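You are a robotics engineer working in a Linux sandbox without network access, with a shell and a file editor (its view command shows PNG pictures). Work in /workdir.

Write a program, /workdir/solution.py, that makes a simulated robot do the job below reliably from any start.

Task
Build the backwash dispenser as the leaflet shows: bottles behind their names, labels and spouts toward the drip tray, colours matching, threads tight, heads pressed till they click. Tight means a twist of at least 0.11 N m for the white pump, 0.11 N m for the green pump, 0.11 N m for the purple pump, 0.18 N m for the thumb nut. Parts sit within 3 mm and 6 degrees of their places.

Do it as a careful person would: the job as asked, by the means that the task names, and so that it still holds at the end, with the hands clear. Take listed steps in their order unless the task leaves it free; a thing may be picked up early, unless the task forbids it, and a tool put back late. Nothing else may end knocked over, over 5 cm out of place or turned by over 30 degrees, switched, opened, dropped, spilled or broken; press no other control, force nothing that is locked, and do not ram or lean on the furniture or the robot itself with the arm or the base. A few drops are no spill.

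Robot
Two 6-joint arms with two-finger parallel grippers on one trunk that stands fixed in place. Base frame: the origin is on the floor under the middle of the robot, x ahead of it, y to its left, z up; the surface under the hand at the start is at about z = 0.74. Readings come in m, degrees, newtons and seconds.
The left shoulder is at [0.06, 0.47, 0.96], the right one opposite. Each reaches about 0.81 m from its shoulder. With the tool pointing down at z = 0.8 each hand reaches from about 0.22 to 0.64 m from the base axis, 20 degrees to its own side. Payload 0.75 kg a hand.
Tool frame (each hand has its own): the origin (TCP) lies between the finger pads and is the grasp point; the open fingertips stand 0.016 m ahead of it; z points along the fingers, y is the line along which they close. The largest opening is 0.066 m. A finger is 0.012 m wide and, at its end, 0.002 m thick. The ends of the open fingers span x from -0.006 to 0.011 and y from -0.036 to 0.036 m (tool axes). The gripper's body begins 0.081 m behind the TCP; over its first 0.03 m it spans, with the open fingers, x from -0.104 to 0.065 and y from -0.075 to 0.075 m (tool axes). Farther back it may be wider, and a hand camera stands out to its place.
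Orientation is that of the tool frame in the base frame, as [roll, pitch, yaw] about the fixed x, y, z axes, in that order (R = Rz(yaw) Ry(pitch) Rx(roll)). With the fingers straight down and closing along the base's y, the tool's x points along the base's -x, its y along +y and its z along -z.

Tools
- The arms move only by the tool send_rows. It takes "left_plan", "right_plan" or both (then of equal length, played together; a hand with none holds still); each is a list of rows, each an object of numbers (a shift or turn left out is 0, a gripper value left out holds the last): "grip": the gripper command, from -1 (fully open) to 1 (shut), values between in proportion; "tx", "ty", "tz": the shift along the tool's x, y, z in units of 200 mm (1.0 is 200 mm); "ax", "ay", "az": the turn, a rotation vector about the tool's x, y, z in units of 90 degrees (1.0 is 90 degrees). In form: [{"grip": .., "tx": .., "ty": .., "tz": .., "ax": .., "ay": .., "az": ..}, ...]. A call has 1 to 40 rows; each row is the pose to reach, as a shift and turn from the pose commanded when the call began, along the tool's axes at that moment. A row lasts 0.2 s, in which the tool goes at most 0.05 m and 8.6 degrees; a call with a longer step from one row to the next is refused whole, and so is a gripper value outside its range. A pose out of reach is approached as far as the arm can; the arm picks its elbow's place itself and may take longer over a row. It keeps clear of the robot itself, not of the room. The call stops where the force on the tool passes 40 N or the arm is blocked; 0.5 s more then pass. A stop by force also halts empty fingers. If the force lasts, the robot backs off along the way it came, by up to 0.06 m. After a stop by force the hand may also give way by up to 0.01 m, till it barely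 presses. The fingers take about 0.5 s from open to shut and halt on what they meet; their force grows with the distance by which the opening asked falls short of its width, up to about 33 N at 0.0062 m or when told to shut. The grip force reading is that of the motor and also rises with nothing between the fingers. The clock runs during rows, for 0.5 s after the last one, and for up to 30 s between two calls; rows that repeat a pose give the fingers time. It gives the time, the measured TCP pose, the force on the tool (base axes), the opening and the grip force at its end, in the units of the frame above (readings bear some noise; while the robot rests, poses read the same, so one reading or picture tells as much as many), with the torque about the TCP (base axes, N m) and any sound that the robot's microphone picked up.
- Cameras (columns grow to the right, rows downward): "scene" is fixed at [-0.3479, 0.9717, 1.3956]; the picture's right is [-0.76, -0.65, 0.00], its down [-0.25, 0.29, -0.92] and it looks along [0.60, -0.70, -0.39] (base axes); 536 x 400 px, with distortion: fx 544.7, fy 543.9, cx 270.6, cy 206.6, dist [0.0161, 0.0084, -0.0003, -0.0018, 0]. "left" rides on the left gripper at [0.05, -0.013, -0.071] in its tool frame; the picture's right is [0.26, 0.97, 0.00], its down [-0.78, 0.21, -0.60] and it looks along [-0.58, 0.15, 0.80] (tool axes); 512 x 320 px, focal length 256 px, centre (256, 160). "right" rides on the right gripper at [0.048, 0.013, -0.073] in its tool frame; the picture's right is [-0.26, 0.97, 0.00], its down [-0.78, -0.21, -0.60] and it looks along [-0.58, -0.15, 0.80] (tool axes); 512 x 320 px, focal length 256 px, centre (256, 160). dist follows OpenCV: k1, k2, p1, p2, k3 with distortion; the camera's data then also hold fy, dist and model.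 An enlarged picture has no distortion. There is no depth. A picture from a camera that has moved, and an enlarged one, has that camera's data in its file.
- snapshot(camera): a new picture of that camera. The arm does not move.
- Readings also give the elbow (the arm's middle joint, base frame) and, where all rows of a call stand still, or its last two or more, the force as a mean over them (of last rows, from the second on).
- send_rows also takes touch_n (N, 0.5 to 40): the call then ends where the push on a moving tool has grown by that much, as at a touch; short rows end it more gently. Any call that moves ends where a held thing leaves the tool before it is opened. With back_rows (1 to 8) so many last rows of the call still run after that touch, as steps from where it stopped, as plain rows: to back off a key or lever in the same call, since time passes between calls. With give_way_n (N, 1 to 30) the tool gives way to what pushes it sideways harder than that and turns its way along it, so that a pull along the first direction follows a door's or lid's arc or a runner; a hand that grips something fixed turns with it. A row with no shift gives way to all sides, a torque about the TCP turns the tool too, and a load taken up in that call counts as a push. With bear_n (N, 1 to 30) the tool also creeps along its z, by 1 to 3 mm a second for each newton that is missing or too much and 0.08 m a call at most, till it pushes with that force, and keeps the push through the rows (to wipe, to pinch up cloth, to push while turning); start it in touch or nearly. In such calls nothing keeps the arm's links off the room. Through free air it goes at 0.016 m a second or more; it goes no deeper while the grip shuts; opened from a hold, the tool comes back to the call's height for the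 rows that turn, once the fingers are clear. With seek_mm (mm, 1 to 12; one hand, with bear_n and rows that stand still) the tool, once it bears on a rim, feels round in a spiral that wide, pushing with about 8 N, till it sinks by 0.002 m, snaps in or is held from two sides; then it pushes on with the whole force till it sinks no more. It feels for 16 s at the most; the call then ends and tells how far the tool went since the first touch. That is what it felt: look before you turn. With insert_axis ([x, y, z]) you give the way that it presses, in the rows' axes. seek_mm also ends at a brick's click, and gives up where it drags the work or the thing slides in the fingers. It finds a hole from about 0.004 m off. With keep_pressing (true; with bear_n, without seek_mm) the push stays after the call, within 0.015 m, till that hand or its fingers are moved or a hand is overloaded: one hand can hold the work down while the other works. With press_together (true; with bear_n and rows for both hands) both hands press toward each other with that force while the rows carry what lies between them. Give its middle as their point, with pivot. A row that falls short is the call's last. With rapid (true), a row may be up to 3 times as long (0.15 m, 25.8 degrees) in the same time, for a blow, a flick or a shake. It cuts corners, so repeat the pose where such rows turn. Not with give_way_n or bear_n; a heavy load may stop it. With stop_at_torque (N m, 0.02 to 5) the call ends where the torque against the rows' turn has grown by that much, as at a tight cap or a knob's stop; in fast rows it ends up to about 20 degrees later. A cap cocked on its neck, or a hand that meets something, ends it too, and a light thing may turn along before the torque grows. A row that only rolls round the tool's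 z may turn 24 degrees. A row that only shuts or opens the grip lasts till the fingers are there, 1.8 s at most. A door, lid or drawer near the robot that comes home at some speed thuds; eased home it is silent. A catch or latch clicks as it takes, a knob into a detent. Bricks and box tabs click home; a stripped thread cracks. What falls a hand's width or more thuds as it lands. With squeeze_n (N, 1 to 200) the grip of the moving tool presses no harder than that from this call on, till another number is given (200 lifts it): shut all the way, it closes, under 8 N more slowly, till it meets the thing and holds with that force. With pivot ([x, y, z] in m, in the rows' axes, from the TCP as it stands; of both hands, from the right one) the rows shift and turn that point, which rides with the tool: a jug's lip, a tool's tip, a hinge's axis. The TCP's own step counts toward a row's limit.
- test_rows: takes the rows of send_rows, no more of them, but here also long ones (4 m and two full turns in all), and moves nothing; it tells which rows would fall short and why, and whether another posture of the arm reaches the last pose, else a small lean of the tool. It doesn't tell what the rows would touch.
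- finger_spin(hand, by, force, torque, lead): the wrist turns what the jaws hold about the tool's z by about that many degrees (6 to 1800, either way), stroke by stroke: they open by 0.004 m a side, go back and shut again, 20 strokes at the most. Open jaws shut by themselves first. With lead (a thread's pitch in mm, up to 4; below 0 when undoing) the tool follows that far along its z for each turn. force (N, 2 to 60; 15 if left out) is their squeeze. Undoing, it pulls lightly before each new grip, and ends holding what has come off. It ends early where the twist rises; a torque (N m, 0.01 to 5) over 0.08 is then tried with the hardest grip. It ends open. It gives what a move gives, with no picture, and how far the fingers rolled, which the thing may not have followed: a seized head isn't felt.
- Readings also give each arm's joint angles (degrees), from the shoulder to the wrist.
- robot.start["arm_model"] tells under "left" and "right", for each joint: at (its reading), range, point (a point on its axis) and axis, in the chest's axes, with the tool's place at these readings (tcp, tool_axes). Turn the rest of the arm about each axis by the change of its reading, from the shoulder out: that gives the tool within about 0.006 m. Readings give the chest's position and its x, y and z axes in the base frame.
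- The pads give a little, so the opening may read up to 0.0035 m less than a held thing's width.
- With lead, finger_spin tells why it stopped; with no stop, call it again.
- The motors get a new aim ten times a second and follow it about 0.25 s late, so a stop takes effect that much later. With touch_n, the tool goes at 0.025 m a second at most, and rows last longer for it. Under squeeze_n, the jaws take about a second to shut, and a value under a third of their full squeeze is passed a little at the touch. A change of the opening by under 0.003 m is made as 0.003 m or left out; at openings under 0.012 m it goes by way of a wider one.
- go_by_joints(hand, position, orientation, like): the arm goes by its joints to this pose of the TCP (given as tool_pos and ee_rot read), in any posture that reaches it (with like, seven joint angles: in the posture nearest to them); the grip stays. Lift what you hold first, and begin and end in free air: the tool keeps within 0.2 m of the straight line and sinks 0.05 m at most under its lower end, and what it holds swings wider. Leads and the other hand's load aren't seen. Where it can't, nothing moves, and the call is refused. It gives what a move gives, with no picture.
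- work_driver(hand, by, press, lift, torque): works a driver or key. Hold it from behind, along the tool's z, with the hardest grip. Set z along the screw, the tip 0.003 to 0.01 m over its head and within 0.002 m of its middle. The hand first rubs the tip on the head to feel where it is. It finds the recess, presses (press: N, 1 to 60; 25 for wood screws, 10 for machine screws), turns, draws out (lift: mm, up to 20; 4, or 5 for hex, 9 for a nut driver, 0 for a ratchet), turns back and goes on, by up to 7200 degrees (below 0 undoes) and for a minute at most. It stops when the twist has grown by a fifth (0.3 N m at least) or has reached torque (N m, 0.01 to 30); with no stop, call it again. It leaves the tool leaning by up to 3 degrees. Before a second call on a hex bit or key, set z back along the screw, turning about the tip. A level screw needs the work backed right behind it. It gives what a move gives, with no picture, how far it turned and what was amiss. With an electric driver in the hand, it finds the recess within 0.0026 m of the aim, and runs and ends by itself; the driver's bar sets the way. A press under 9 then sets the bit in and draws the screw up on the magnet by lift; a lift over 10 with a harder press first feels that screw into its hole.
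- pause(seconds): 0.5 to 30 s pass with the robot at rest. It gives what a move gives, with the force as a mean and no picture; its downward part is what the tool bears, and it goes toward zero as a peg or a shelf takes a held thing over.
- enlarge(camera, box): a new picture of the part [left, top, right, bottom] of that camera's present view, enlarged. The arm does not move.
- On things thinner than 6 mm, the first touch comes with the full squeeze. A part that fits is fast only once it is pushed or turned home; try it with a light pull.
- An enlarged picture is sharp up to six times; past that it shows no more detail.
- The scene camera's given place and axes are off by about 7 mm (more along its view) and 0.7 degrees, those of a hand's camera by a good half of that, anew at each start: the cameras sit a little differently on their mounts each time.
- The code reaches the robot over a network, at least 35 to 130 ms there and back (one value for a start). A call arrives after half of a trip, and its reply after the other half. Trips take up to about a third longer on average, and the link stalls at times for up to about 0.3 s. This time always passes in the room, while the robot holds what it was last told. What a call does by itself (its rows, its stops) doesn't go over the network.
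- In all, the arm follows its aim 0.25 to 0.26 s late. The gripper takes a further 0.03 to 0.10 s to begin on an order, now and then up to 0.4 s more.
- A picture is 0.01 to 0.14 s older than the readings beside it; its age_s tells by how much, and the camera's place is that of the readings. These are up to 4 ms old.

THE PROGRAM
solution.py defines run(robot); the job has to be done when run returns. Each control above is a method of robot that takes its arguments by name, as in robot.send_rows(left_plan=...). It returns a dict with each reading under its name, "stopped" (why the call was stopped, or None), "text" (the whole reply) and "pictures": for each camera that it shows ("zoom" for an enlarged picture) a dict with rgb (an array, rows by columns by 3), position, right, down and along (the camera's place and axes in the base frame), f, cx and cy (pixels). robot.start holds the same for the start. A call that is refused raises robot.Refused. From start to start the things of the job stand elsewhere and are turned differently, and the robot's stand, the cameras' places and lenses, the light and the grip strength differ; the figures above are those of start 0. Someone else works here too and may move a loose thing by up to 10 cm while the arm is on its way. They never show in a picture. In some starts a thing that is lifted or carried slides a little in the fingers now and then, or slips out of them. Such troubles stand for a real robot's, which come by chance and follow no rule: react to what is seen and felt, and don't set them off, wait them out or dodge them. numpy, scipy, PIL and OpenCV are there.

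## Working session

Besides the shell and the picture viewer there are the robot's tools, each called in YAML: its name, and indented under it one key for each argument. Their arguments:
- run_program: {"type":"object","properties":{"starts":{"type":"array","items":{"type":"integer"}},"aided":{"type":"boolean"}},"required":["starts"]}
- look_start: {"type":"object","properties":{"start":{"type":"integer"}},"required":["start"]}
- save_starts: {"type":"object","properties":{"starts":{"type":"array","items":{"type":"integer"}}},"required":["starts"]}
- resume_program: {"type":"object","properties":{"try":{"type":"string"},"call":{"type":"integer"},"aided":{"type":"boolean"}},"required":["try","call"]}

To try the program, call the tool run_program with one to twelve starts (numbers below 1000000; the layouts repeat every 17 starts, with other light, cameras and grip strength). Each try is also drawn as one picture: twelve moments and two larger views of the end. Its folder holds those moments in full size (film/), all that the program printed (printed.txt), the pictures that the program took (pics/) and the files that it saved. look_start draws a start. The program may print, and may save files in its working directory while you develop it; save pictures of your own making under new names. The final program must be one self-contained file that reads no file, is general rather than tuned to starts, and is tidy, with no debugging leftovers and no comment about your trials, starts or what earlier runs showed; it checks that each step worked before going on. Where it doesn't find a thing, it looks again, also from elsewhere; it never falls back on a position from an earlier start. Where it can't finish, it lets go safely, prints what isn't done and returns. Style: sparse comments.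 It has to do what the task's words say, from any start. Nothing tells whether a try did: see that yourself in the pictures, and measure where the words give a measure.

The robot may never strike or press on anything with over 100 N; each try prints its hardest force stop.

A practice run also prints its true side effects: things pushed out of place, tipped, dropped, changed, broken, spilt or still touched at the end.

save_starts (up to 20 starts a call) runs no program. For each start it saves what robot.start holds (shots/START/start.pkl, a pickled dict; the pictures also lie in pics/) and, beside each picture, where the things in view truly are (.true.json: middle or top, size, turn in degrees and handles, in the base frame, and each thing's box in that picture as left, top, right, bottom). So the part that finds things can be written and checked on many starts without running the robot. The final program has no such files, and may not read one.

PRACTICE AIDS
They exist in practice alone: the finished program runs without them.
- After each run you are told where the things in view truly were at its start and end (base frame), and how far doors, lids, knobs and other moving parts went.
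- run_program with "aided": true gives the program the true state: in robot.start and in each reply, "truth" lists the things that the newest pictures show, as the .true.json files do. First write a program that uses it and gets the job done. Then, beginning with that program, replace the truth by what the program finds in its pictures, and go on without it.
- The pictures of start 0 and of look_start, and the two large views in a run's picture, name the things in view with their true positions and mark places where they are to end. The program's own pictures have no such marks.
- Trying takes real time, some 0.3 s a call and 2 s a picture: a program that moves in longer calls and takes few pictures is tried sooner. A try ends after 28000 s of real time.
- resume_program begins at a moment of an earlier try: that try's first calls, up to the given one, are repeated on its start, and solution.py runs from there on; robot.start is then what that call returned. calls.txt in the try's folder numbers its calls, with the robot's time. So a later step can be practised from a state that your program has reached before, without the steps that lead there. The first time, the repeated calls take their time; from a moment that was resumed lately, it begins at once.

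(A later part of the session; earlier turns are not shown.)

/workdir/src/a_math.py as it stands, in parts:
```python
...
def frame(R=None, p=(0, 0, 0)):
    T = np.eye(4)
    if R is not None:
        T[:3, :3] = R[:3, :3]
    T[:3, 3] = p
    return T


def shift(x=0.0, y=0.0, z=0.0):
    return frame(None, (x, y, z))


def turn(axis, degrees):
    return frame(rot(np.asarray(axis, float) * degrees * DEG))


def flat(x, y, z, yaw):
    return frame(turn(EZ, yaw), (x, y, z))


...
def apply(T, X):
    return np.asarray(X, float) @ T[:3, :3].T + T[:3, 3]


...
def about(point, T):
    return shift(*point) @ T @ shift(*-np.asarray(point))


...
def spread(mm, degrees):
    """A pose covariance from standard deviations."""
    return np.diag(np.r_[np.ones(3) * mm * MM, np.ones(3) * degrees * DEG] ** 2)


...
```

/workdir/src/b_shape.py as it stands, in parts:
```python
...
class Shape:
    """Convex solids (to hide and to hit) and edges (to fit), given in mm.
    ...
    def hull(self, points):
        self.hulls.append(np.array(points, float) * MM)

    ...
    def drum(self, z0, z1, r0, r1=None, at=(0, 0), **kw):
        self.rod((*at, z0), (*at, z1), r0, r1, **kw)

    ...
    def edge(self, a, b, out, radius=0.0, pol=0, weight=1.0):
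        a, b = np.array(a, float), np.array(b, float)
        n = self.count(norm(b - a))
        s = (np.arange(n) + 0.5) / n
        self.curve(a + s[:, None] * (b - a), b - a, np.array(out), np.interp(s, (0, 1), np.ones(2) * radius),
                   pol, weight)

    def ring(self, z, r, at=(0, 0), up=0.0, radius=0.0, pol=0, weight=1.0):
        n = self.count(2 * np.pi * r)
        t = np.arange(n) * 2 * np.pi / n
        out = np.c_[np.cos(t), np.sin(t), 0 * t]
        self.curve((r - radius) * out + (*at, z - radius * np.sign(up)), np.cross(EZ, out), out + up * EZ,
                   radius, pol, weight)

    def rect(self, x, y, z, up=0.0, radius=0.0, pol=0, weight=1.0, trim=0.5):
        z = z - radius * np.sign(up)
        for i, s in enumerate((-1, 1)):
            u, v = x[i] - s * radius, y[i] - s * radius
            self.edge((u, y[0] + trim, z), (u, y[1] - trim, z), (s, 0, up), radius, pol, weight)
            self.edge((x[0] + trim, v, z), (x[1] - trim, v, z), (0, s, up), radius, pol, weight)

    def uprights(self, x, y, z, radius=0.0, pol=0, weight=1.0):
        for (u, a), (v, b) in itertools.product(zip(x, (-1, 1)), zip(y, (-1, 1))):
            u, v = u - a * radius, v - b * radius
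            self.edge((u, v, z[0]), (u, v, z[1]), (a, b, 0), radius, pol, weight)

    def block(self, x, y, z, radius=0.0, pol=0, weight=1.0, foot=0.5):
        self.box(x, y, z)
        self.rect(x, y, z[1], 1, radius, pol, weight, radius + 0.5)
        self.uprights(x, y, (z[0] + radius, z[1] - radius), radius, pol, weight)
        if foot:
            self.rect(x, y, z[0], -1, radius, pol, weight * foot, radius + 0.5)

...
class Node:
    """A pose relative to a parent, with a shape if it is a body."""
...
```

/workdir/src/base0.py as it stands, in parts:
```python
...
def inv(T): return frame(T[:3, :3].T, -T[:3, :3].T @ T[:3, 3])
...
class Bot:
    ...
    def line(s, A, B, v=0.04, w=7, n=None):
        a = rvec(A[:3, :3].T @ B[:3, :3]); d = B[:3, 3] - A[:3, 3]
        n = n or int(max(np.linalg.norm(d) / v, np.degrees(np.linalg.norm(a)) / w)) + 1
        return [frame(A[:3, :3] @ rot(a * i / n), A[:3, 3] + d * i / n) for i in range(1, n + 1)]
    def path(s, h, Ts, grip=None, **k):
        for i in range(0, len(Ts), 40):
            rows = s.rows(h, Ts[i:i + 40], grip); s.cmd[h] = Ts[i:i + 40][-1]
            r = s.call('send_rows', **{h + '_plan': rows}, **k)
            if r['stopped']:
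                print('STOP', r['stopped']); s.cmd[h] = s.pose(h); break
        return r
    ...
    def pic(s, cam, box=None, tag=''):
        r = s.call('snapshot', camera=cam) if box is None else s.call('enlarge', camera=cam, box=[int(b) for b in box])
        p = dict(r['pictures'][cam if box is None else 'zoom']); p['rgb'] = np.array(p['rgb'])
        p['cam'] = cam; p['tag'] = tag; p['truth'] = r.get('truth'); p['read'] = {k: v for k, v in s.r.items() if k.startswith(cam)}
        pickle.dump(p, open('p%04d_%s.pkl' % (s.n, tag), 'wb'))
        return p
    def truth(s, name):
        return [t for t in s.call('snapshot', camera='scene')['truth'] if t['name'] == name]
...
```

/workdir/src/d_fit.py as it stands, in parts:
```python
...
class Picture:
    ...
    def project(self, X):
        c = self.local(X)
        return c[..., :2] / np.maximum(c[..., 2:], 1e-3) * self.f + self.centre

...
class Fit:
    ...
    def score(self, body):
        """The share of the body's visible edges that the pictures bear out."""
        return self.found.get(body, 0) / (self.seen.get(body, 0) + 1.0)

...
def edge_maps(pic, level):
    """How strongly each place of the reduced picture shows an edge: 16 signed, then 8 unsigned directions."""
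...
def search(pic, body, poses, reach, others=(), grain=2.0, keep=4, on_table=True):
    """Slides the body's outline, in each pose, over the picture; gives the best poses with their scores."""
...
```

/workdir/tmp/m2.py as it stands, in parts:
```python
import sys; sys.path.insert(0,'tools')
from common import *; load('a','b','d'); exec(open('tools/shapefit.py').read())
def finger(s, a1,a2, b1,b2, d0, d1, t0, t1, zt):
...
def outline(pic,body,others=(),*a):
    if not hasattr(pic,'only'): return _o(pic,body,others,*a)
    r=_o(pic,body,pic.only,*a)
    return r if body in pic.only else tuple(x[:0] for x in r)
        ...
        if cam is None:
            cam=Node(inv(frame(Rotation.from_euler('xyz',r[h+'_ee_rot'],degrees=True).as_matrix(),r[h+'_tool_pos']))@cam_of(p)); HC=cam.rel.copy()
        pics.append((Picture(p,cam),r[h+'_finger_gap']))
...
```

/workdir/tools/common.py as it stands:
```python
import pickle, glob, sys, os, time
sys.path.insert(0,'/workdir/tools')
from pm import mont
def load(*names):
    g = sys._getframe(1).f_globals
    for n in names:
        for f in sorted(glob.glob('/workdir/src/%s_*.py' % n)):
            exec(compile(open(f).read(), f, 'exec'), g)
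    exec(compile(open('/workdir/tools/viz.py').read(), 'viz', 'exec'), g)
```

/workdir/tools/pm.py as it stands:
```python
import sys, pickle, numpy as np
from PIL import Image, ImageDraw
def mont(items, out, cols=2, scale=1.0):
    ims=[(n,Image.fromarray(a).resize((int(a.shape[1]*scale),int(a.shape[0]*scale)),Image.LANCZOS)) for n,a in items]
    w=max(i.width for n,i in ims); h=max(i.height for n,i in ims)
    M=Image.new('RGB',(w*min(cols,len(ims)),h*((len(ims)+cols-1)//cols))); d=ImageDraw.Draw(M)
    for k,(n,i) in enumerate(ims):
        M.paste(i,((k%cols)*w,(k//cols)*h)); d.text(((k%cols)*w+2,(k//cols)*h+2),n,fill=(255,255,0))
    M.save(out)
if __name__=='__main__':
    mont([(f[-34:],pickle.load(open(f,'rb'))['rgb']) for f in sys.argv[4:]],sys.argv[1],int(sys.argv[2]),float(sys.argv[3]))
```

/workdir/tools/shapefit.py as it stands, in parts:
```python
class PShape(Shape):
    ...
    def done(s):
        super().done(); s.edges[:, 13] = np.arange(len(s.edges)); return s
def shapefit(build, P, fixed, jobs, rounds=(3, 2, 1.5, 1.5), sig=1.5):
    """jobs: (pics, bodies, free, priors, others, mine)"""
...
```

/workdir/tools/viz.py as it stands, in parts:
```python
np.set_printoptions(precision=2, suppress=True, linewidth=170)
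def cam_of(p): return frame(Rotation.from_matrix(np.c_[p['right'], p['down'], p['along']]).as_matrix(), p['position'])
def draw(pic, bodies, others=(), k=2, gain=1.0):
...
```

View /workdir/tmp/a.png

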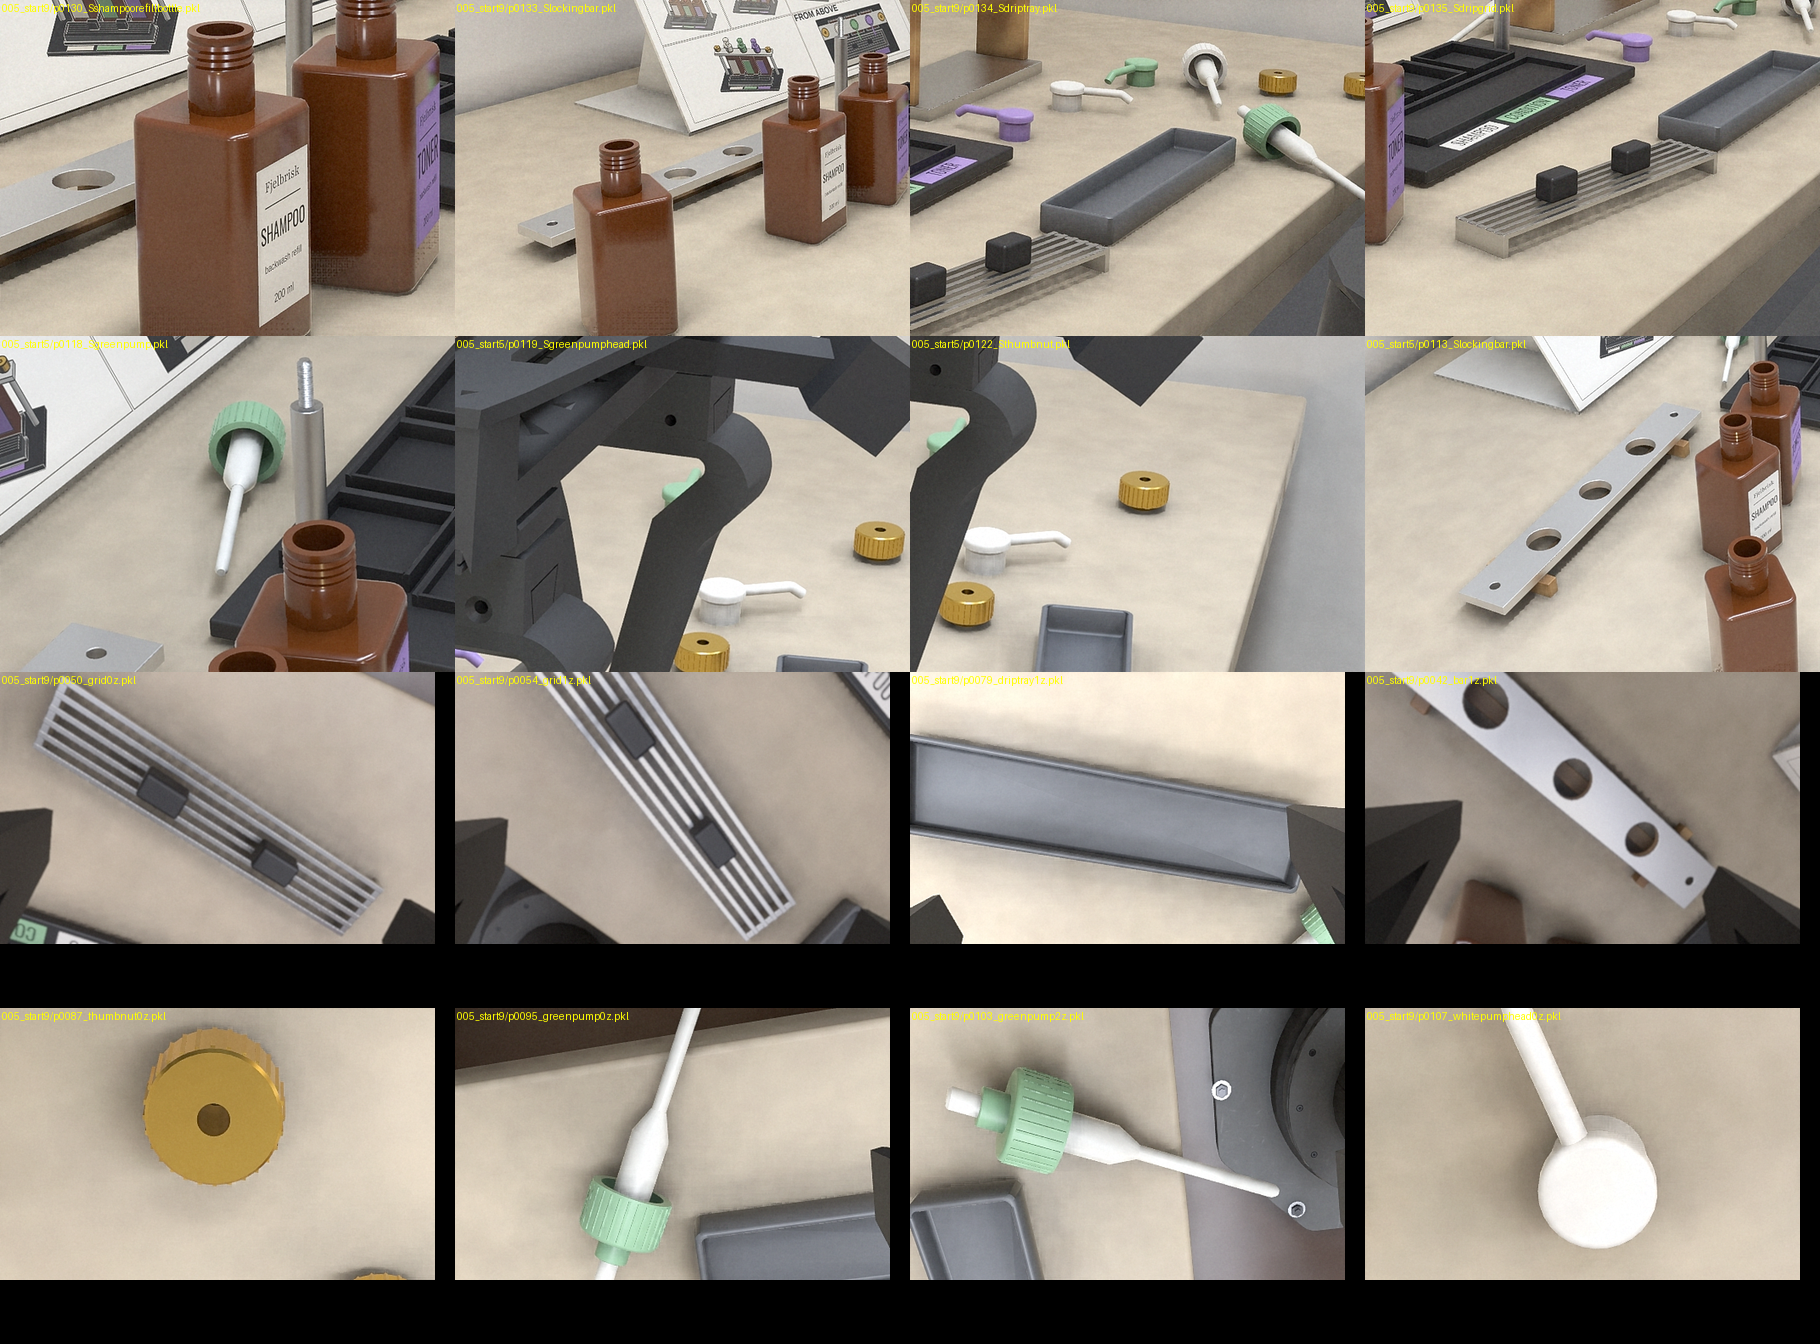

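```bash
cd /workdir && cat > tools/pmodels.py <<'E'
def stand(s, h, row, pitch, pin, wall, rim, t0, t1, ty, trim, n0, n1, nw, py, pr, sh, sr):
    s.block(pm(76), pm(146), (0, h), 0.8, pol=1)
    for y in (-pitch, 0, pitch):
        s.rect((n0, n1), pm(nw, y), h + 0.2, pol=-1)
    for x, y, z in [(pm(pin, row), pm(pin, y), rim) for y in (-pitch, 0, pitch)] + [((t0, t1), pm(ty), trim)]:
        walls(s, x, y, (h, z), wall, 0.3)
    for y in (-py, py):
        s.drum(h, sh, pr, at=(row, y)); s.ring(sh, pr, (row, y), 1)
        s.drum(sh, 126, sr, at=(row, y)); s.ring(128, sr - 0.8, (row, y), 1)
def walls(s, x, y, z, wall, weight):
    X, Y = (x[0] - wall, x[1] + wall), (y[0] - wall, y[1] + wall)
    for i in (0, 1):
        s.box((x[i], X[i]), Y, z); s.box(X, (y[i], Y[i]), z)
    s.rect(x, y, z[1], weight=weight); s.rect(X, Y, z[1], weight=weight)
def bottle(s, w, h, r, nr, tr, mr, lw, l0, l1):
    s.block(pm(w), pm(w), (0, h), r, foot=1.0)
    s.drum(h, 110, nr); s.drum(110, 124, tr); s.ring(124, tr, up=1); s.ring(124, mr, pol=1)
    for k in (-1, 1):
        s.edge((-w, k * lw, l0), (-w, k * lw, l1), (0, k, 0), pol=-1)
        z = l1 if k > 0 else l0
        s.edge((-w, -lw, z), (-w, lw, z), (0, 0, k), pol=-1)
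def bar(s, w, l, h, pitch, hr, py, sr):
    s.block(pm(w), pm(l), (0, h))
    for y, r in ((-pitch, hr), (0, hr), (pitch, hr), (-py, sr), (py, sr)): s.ring(h, r, (0, y))
def tray(s, w, l, h, wall, r):
    s.block(pm(w), pm(l), (0, h), r, pol=1); s.hulls.pop(); s.box(pm(w), pm(l), (0, 2.5))
    for k in (-1, 1):
        s.box((k * w, k * (w - wall)), pm(l), (0, h)); s.box(pm(w), (k * l, k * (l - wall)), (0, h))
    s.rect(pm(w - wall), pm(l - wall), h - 0.3, weight=0.3)
def grid(s, w, l, h, rw, tx, ty, tc, th, r):
    s.box(pm(w), pm(l), (0, h)); s.rect(pm(w), pm(l), h, 1)
    for k in (-1, 1):
        s.block(pm(tx), pm(ty, k * tc), (h, th), r, pol=1, weight=2.0, foot=0.3)
    gap = (2 * w - 6 * rw) / 5
    for i in range(5):
        x = -w + rw + i * (gap + rw)
        s.rect((x, x + gap), pm(l - 3), h, weight=0.15)
def nut(s, r, z0, ch, hub, hole):
    s.drum(z0, 17 - ch, r); s.drum(0, z0, hub, outline=0); s.ring(17, r, up=1, radius=ch); s.ring(z0, r, up=-1, weight=0.7); s.ring(17, hole, weight=2.0)
def head(s, r, z0, br, sr, sz, sl, ex, ez, ch):
    s.drum(z0, 19, r); s.drum(0, z0, br); s.ring(19, r, up=1, radius=ch); s.ring(z0, r, up=-1, weight=0.4); s.ring(0, br, up=-1)
    s.rod((-12.5, 0, sz), (-sl, 0, sz), sr); s.rod((-sl, 0, sz), (-ex, 0, ez), sr)
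def pump(s, r, h, ch, br, bh, sr, top, yr, y0, y1, tr, ir):
    s.drum(0, h - ch, r); s.ring(h, r, up=1, radius=ch); s.ring(0, r, up=-1); s.ring(0, ir, weight=0.3)
    s.drum(h, bh, br); s.ring(bh, br, up=1); s.drum(bh, top - 1, sr); s.ring(top, sr, up=1, radius=0.7)
    s.drum(y0, 0, yr); s.drum(y1, y0, tr, yr); s.drum(top - 139 + tr, y1, tr); s.ring(top - 139, tr, up=-1, radius=1.5)
def holder(s, w, l, b, uw, u0, u1, t0, hp, hr):
    s.block(pm(w), pm(l), (0, b), weight=0.6)
    s.block(pm(uw), pm(u1), (t0, 113))
    for k in (-1, 1):
        y = sorted((k * u0, k * u1)); s.box(pm(uw), y, (b, t0)); s.uprights(pm(uw), y, (b, t0))
    for y in (-hp, 0, hp): s.ring(113, hr, (0, y))
PAR = dict(
 stand=dict(h=8, row=36.5, pitch=70, pin=27.2, wall=2.5, rim=16, t0=-49, t1=-1, ty=106.5, trim=14, n0=-72, n1=-56, nw=31, py=129, pr=6, sh=108, sr=3),
 bottle=dict(w=26, h=96, r=4.5, nr=12, tr=12.3, mr=9.3, lw=18, l0=18, l1=80),
 bar=dict(w=21, l=144, h=8, pitch=70, hr=14, py=129, sr=3.7),
 tray=dict(w=23, l=105, h=18, wall=2.5, r=1.0),
 grid=dict(w=19, l=101, h=12, rw=3.3, tx=6, ty=11, tc=35, th=30, r=2),
 nut=dict(r=13.2, z0=5, ch=1.0, hub=7.5, hole=3),
 head=dict(r=13, z0=14, br=11, sr=3, sz=15, sl=37, ex=44, ez=11, ch=1.2),
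 pump=dict(r=16.7, h=20, ch=1.5, br=6.5, bh=29, sr=3.7, top=39, yr=7.5, y0=-22, y1=-32, tr=2.5, ir=13),
 holder=dict(w=35, l=95, b=8, uw=20, u0=85, u1=93, t0=105, hp=55, hr=9))
if os.path.exists('/workdir/tools/par.pkl'): PAR.update(pickle.load(open('/workdir/tools/par.pkl', 'rb')))
def make(k):
    s = PShape(); globals()[k](s, **PAR[k]); return s.done()
def kind_of(name):
    for k in ('holder', 'head', 'pump', 'stand', 'bottle', 'tray', 'grid', 'nut'):
        if k in name: return k
    return 'bar' if name == 'locking bar' else None
def true_pose(t):
    k = kind_of(t['name']); T = flat(*t['centre'][:2], t['foot_top_z'][0], t['yaw'] + 90)
    return T @ shift(0.0165) if k == 'head' else T
E
cat > tmp/m3.py <<'E'
import sys; sys.path.insert(0,'tools')
from common import *; load('a','b','d'); exec(open('tools/shapefit.py').read()); exec(open('tools/pmodels.py').read())
import re
SH={k:make(k) for k in PAR}
def fingers(g):
    s=Shape()
    for k in (1,-1):
        s.hull([(x,k*(g/2+t),17) for x in(-5,13) for t in(-4,6)]+[(x,k*(g/2+t),-50) for x in(-34,34) for t in(2,34)])
    return s.done()
def read_pose(r,h): return frame(Rotation.from_euler('xyz',r[h+'_ee_rot'],degrees=True).as_matrix(),r[h+'_tool_pos'])
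def coarse(pic,bodies,pivot,span=8,step=1.0):
    X=[];K=[];W=[]
    for b in bodies:
        local,n,pol,w,_=outline(pic,b,bodies,10,-30)
        k=np.round(np.arctan2(n[:,1],n[:,0])*8/np.pi).astype(int); K+=list(np.where(pol==0,16+k%8,(k+8*(pol<0))%16)); X+=list(apply(b.T,local)); W+=list(w)
    if len(X)<40: return None
    X=np.array(X);K=np.array(K);W=np.array(W); M=edge_maps(pic,4); best=(-1,None)
    g=np.arange(-span,span+.1,step); V=np.array(list(itertools.product(g,g,g))); R=Rotation.from_rotvec(V*DEG).as_matrix()
    C=pic.camera.T; sc=[]
    for i in range(0,len(R),500):
        Y=(X-pivot)@R[i:i+500]+pivot
        u=np.round((pic.project(Y)+.5)/4-.5).astype(int); ok=(u>=0).all(2)&(u[...,0]<M.shape[2])&(u[...,1]<M.shape[1]); u[~ok]=0
        sc+=list(np.where(ok,M[K,u[...,1],u[...,0]],0.12)@W)
    return about(pivot,frame(R[np.argmax(sc)]))@C
out=[]
for d in sorted(glob.glob('runs/00[56]_*')):
    fs=sorted(glob.glob(d+'/p0*.pkl')); groups={}; truth={}
    for f in fs:
        p=pickle.load(open(f,'rb'))
        for t in p['truth'] or []:
            if kind_of(t['name']): truth.setdefault((t['name'],round(t['centre'][0],2) if 'nut' in t['name'] else 0,round(t['centre'][1],2) if 'nut' in t['name'] else 0),t)
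        if p['tag'].startswith(('fing','hand','scene')): continue
        groups.setdefault(tuple(np.round(p['position'],2)),[]).append((f,p))
    B=[(t,Node(true_pose(t),None,SH[kind_of(t['name'])])) for t in truth.values() if kind_of(t['name'])!='pump']; bodies=[b for t,b in B]
    rec=dict(dir=d,truth=list(truth.values()),views=[]); line=[]
    for g in groups.values():
        p=g[0][1]; C0=cam_of(p); cam=Node(C0); pics=[Picture(q,cam) for f,q in g]; others=[]; H=None
        if p['cam']!='scene':
            H=read_pose(p['read'],p['cam']); C=coarse(pics[0],bodies,H[:3,3])
            if C is None: continue
            cam.rel=C; others=[Node(inv(C0)@H,cam,fingers(66))]
            for r in (14,10,6): Fit(pics[:1],bodies,{cam:spread(10,5)},others,r,{cam:C0})
        else:
            for r in (25,16,10): Fit(pics,bodies,{cam:spread(10,1)},others,r,{cam:C0})
        F=Fit(pics,bodies,{cam:spread(10,5)},others,4,{cam:C0})
        sc=sum(F.found.values())/(1+sum(F.seen.values()))
        rec['views'].append(dict(files=[f for f,q in g],C0=C0,C=cam.rel,H=H,cam=p['cam'],score=sc,read=p['read'],seen=sum(F.seen.values()))); line.append('%s:%.2f'%(p['tag'][:8],sc))
    print(d,' '.join(line),flush=True); out.append(rec)
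pickle.dump(out,open('tools/views.pkl','wb'))
E
time python tmp/m3.py
```

```text
runs/005_start2 standR4:0.76 standR6:0.82 standL1:0.80 standL3:0.77 standL4:0.77 standL5:0.79 standL6:0.75 bar0:0.73 bar1:0.77 grid0:0.66 grid1:0.80 grid2:0.77 refill0:0.72 refill1:0.67 refill2:0.74 driptray:0.75 driptray:0.82 driptray:0.76 thumbnut:0.82 thumbnut:0.94 thumbnut:0.84 greenpum:0.70 greenpum:0.91 greenpum:0.79 whitepum:0.81 whitepum:0.77 whitepum:0.73 pumphold:0.65 Sshampoo:0.54
runs/005_start5 standR4:0.77 standR6:0.82 standL1:0.86 standL2:0.83 standL3:0.80 standL4:0.81 standL5:0.83 standL6:0.74 bar0:0.88 bar1:0.80 bar2:0.79 grid0:0.76 grid1:0.84 grid2:0.80 refill0:0.70 refill1:0.73 refill2:0.69 driptray:0.75 driptray:0.83 driptray:0.77 thumbnut:0.87 thumbnut:0.84 whitepum:0.75 whitepum:0.88 whitepum:0.84 pumphold:0.68 Sshampoo:0.54
runs/005_start9 standR4:0.76 standR6:0.84 standL1:0.79 standL2:0.79 standL3:0.75 standL4:0.79 standL5:0.77 standL6:0.73 bar0:0.72 bar1:0.67 bar2:0.76 grid0:0.70 grid1:0.81 grid2:0.73 refill0:0.62 refill1:0.66 refill2:0.65 driptray:0.77 driptray:0.77 driptray:0.77 thumbnut:0.85 thumbnut:0.88 greenpum:0.76 greenpum:0.54 greenpum:0.80 whitepum:0.75 whitepum:0.83 whitepum:0.78 pumphold:0.63 pumphold:0.66 pumphold:0.71 Sshampoo:0.71
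runs/006_start0 vl0:0.68 vl1:0.76 vl2:0.80 vl3:0.81 vl4:0.75 vl5:0.79 vl6:0.83 vl7:0.69 vr0:0.90 vr1:0.77 vr2:0.75 vr3:0.80 vr4:0.77 vr5:0.82 vr6:0.70 vr7:0.82
runs/006_start1 vl0:0.76 vl1:0.75 vl1z:0.75 vl2:0.83 vl3:0.75 vl4:0.75 vl5:0.78 vl6:0.85 vl7:0.72 vr0:0.00 vr1:0.78 vr2:0.80 vr3:0.77 vr4:0.73 vr5:0.72 vr6:0.71 vr7:0.77
runs/006_start12 vl0:0.60 vl1:0.69 vl2:0.73 vl3:0.73 vl4:0.77 vl5:0.75 vl6:0.81 vl7:0.76 vr0:0.51 vr1:0.87 vr2:0.76 vr3:0.73 vr4:0.68 vr5:0.68 vr6:0.71 vr7:0.76
runs/006_start13 vl0:0.80 vl1:0.71 vl2:0.65 vl3:0.75 vl4:0.74 vl5:0.71 vl6:0.42 vl7:0.76 vr0:0.28 vr1:0.78 vr2:0.75 vr3:0.75 vr4:0.69 vr5:0.74 vr6:0.61 vr7:0.73 vr7z:0.67
runs/006_start15 vl0:0.78 vl0z:0.56 vl1:0.65 vl1z:0.62 vl2:0.66 vl3:0.71 vl4:0.67 vl5:0.79 vl6:0.75 vl7:0.67 vr0:0.84 vr1:0.78 vr2:0.77 vr3:0.80 vr4:0.70 vr5:0.77 vr6:0.73 vr7:0.68
runs/006_start16 vl0:0.71 vl0z:0.83 vl1:0.74 vl2:0.76 vl3:0.82 vl4:0.69 vl5:0.71 vl6:0.91 vl7:0.77 vr0:0.59 vr1:0.81 vr2:0.72 vr3:0.88 vr4:0.73 vr5:0.76 vr6:0.67 vr7:0.67
runs/006_start6 vl0:0.65 vl1:0.76 vl2:0.82 vl3:0.84 vl4:0.73 vl5:0.78 vl6:0.92 vl7:0.83 vr0:0.78 vr1:0.76 vr1z:0.65 vr2:0.71 vr3:0.81 vr4:0.62 vr5:0.73 vr6:0.33 vr7:0.65
runs/006_start7 vl0:0.82 vl1:0.75 vl2:0.78 vl3:0.82 vl4:0.72 vl5:0.80 vl6:0.88 vl7:0.83 vr0:0.82 vr1:0.77 vr2:0.78 vr3:0.82 vr4:0.78 vr5:0.80 vr6:0.64 vr7:0.77
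real	1m42.347s
user	1m41.241s
sys	0m0.594s
```

```bash
cd /workdir && cat > tools/vdata.py <<'E'
exec(open('/workdir/tools/shapefit.py').read()); exec(open('/workdir/tools/pmodels.py').read())
def fingers(g):
    s=Shape()
    for k in (1,-1):
        s.hull([(x,k*(g/2+t),17) for x in(-5,13) for t in(-4,6)]+[(x,k*(g/2+t),-50) for x in(-34,34) for t in(2,34)])
    return s.done()
VIEWS=pickle.load(open('/workdir/tools/views.pkl','rb'))
E
cat > tmp/m4.py <<'E'
import sys; sys.path.insert(0,'tools')
from common import *; load('a','b','d'); exec(open('tools/vdata.py').read())
FIX=dict(stand=[],bottle=['w'],bar=['l','h'],tray=['l','h'],grid=['l','th'],nut=[],head=[],pump=[],holder=['l'])
out=[]
for kind in sys.argv[1:]:
    SH={k:make(k) for k in PAR}; cand=[]
    for rec in VIEWS:
        for v in rec['views']:
            if v['score']<0.5: continue
            cam=Node(v['C']); 
            for f in v['files']:
                d=pickle.load(open(f,'rb')); sz=np.array(d['rgb'].shape[1::-1])
                for t in rec['truth']:
                    if kind_of(t['name'])==kind:
                        c=apply(inv(v['C']),t['centre']); u=c[:2]/c[2]*d['f']+(d['cx'],d['cy']); px=max(t['size'])*d['f']/c[2]
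                        if (u>min(px*.25,110)).all() and (u<sz-min(px*.25,110)).all() and px<900: cand.append((px*(3 if v['cam']=='scene' else 1),f,v,rec,t))
    cand.sort(key=lambda c:-c[0]); jobs=[]
    for px,f,v,rec,t in cand[:25]+cand[25:200:9]*(kind in('stand','bar','holder')):
        cam=Node(v['C']); pic=Picture(pickle.load(open(f,'rb')),cam)
        others=[Node(true_pose(o),None,SH[kind_of(o['name'])]) for o in rec['truth'] if o is not t and kind_of(o['name'])!='pump']
        if v['H'] is not None: others.append(Node(inv(v['C0'])@v['H'],cam,fingers(66)))
        b=Node(true_pose(t),None,SH[kind]); cov=spread(2,0.6)
        if kind=='pump':
            poses=[shift(*t['centre'])@turn(EZ,a)@turn(EY,t['tilt'])@shift(z=0.0305) for a in range(0,360,4)]
            c=search(pic,b,poses,5,others,on_table=False); b.T=c[0][1]; cov=spread(1.5,(3,3,.1))
        T=b.rel
        for r in (5,3): F=Fit([pic],[b],{b:cov},others,r,{b:T})
        if F.score(b)>0.45: jobs.append(([pic],[b],{b:cov},{b:T},others,[b]))
    PAR[kind]=shapefit(globals()[kind],dict(PAR[kind]),FIX[kind],jobs,(4,3,3,2,2,1.5,1.5),sig=3)
    out+=[('',draw(j[0][0],j[1],j[4],k=1,gain=1.4)) for j in jobs[0:8:2]]
pickle.dump(PAR,open('tools/par.pkl','wb'))
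mont(out,'tmp/a.png',4,0.9)
E
time python tmp/m4.py stand bottle bar tray
```

```text
stand n 39 score [0.56 0.83 0.88 0.95] h=8.53(0.11), row=36.17(0.04), pitch=70.21(0.03), pin=27.44(0.02), wall=2.11(0.03), rim=16.10(0.12), t0=-48.30(0.04), t1=0.04(0.04), ty=106.88(0.07), trim=11.36(0.12), n0=-72.50(0.03), n1=-55.73(0.03), nw=31.48(0.03), py=128.65(0.06), pr=6.25(0.02), sh=105.82(0.18), sr=2.60(0.05)
bottle n 25 score [0.75 0.83 0.9  0.95] h=97.23(0.09), r=8.49(0.10), nr=12.22(0.05), tr=12.29(0.03), mr=8.77(0.04), lw=18.34(0.08), l0=17.69(0.14), l1=77.88(0.10)
bar n 35 score [0.6  0.8  0.97 0.99] w=20.94(0.02), pitch=70.05(0.06), hr=13.33(0.02), py=128.22(0.13), sr=3.40(0.08)
tray n 25 score [0.69 0.83 0.93 0.98] w=23.21(0.04), wall=2.71(0.05), r=2.56(0.16)
real	0m20.744s
user	0m23.127s
sys	0m0.356s
```

View /workdir/tmp/a.png

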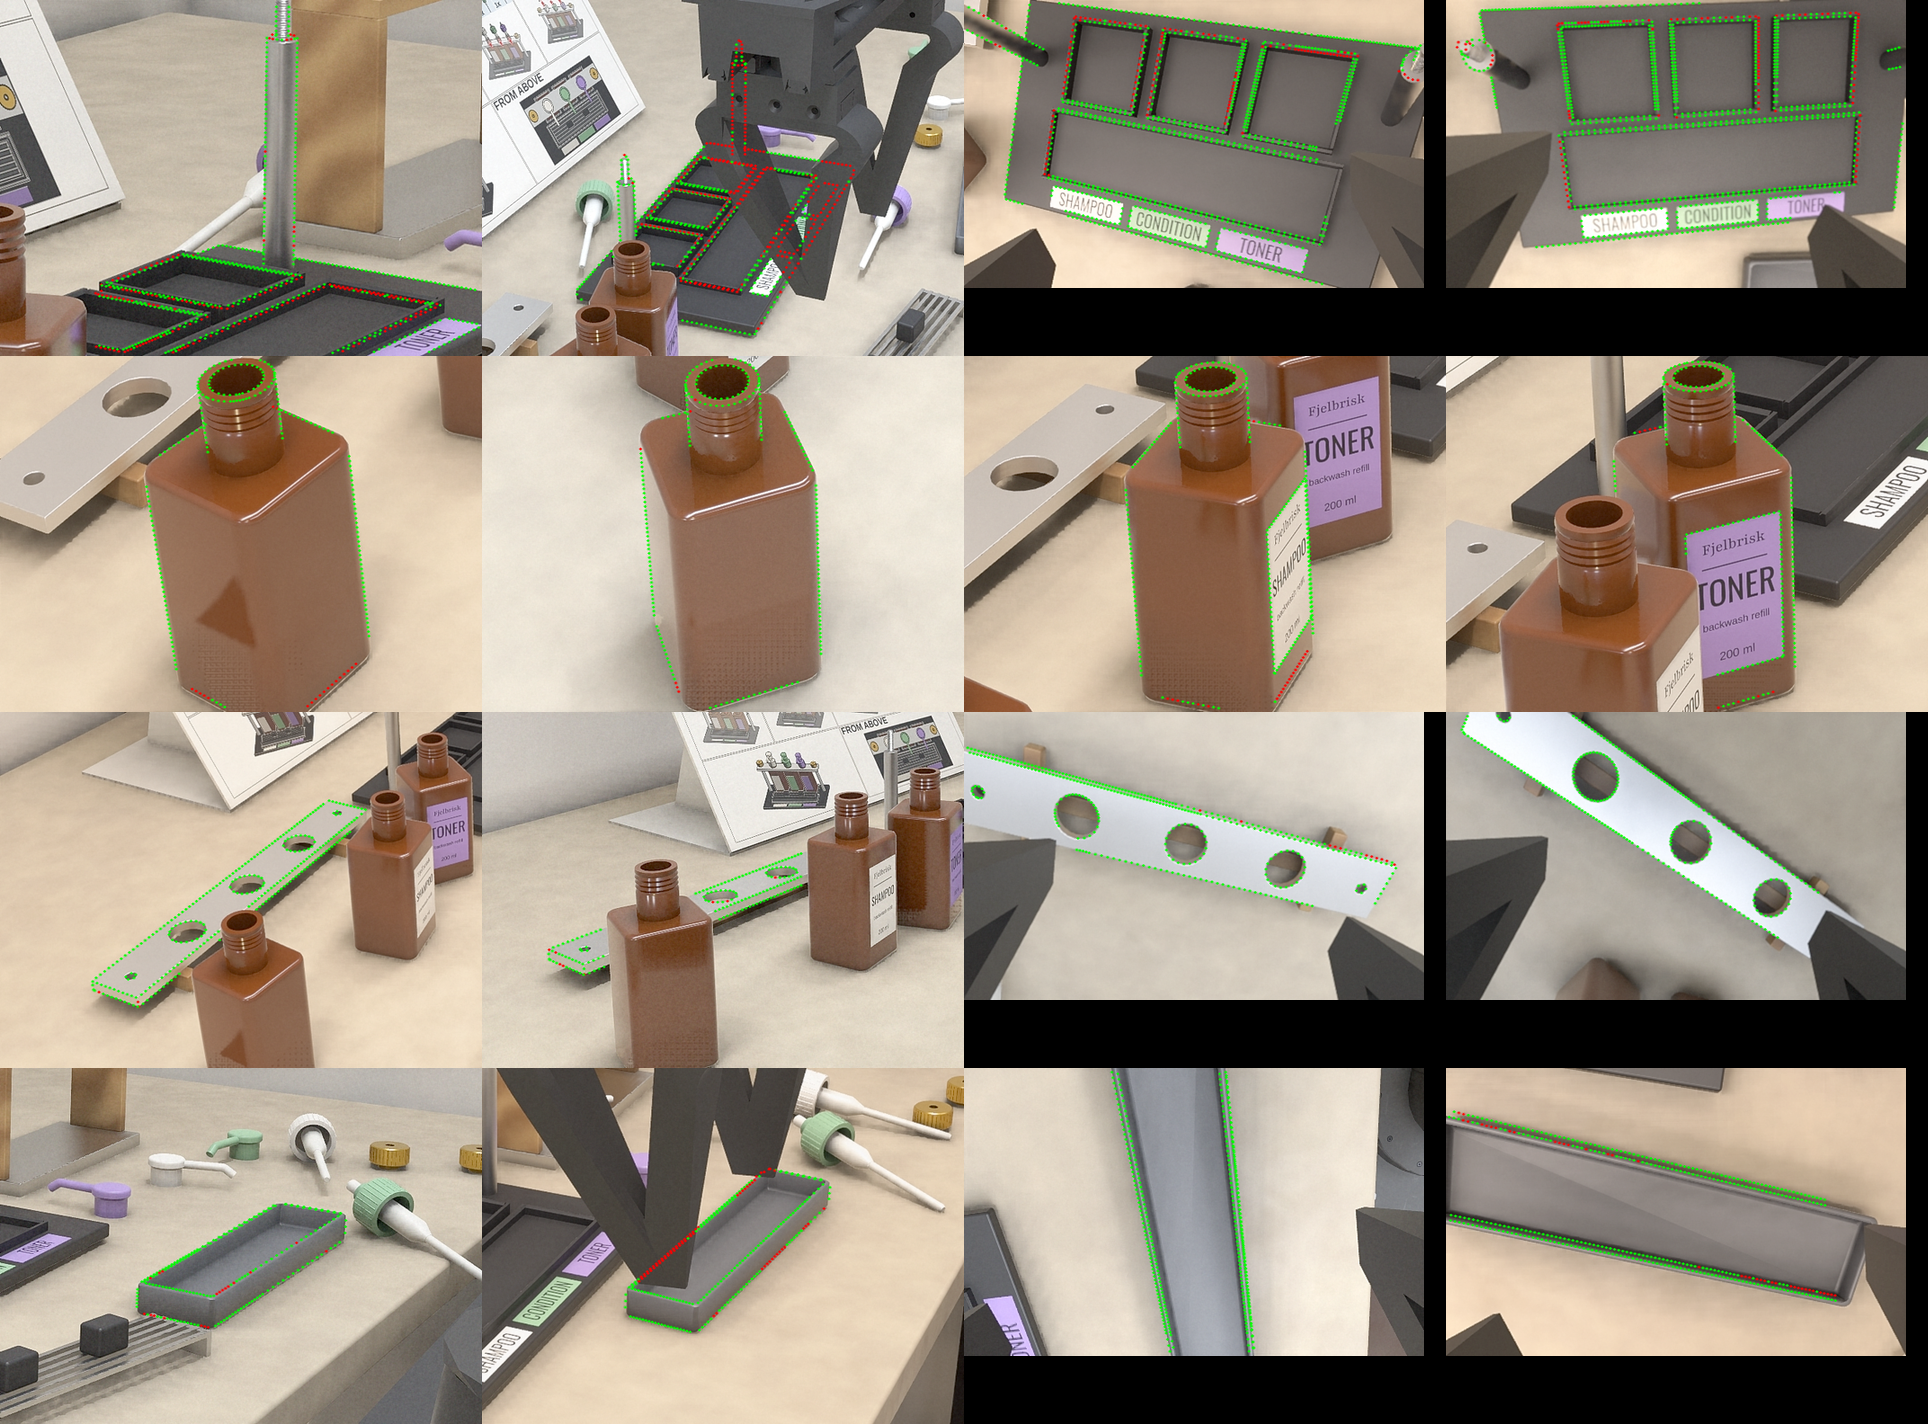

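```bash
cd /workdir && python - <<'E'
import pickle,re
s=open('tools/pmodels.py').read()
s=s.replace("""def bottle(s, w, h, r, nr, tr, mr, lw, l0, l1):
    s.block(pm(w), pm(w), (0, h), r, foot=1.0)
""","""def bottle(s, w, h, r, nr, tr, mr, lw, l0, l1, sh, fr, tw):
    s.hull([(a * x, b * y, z) for a in (-1, 1) for b in (-1, 1) for v, z in ((w, 0), (w, sh), (tw, h)) for x, y in ((v, v - 3), (v - 3, v))])
    s.uprights(pm(w), pm(w), (3, sh), r); s.rect(pm(w), pm(w), 0, -1, fr, trim=6); s.rect(pm(w), pm(w), sh, 1, 0.8, trim=6); s.rect(pm(tw), pm(tw), h, 1, 0.8, trim=5)
""").replace("s.block(pm(w), pm(l), (0, h), r, pol=1); s.hulls.pop();","s.rect(pm(w), pm(l), h, 1, r, 1, trim=3); s.rect(pm(w), pm(l), 0, -1, r, 1, 0.5, 3);")
open('tools/pmodels.py','w').write(s)
P=pickle.load(open('tools/par.pkl','rb')); P['bottle'].update(h=97,r=6,sh=92,fr=3,tw=20); P['tray']['r']=1.5; pickle.dump(P,open('tools/par.pkl','wb'))
E
time python tmp/m4.py bottle tray stand && python tmp/m4.py grid nut head pump holder
```

```text
bottle n 25 score [0.79 0.83 0.93 0.98] h=94.08(0.10), r=8.73(0.09), nr=12.32(0.04), tr=12.28(0.03), mr=8.78(0.04), lw=18.34(0.07), l0=17.30(0.15), l1=77.75(0.10), sh=92.31(0.08), fr=3.16(0.25), tw=24.19(0.07)
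tray n 25 score [0.7  0.85 0.95 0.98] w=23.27(0.04), wall=2.76(0.05), r=2.67(0.16)
stand n 39 score [0.6  0.85 0.95 0.97] h=8.68(0.11), row=35.85(0.04), pitch=70.16(0.03), pin=27.87(0.02), wall=0.24(0.02), rim=14.97(0.12), t0=-48.95(0.04), t1=-0.01(0.04), ty=107.50(0.06), trim=11.36(0.12), n0=-72.53(0.03), n1=-55.77(0.03), nw=31.46(0.03), py=128.44(0.06), pr=6.23(0.02), sh=104.84(0.18), sr=2.53(0.05)
grid n 25 score [0.77 0.9  0.93 0.98] w=19.00(0.02), h=11.80(0.14), rw=3.00(0.03), tx=7.12(0.05), ty=11.98(0.07), tc=34.96(0.05), r=2.98(0.23)
nut n 25 score [0.84 0.84 0.94 0.94] r=13.88(0.04), z0=4.60(0.09), ch=1.72(0.18), hub=7.50(3.00), hole=3.09(0.04)
head n 13 score [0.57 0.79 0.9  0.96] r=12.78(0.09), z0=14.04(0.13), br=10.90(0.06), sr=3.04(0.04), sz=15.15(0.11), sl=39.76(0.43), ex=44.61(2.51), ez=11.93(1.66), ch=1.37(0.30)
pump n 24 score [0.46 0.52 0.79 0.91] r=16.71(0.03), h=19.38(0.16), ch=1.11(0.33), br=6.82(0.11), bh=29.35(0.15), sr=4.10(0.10), top=40.09(0.14), yr=7.57(0.04), y0=-22.27(2.98), y1=-32.26(2.99), tr=2.73(0.02), ir=13.06(0.08)
holder n 30 score [0.81 0.86 0.92 0.94] w=34.86(0.05), b=9.32(0.11), uw=21.80(0.02), u0=86.85(0.10), u1=94.19(0.09), t0=105.24(0.08), hp=61.01(0.10), hr=8.19(0.03)
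real	0m16.976s
user	0m18.534s
sys	0m0.271s
```

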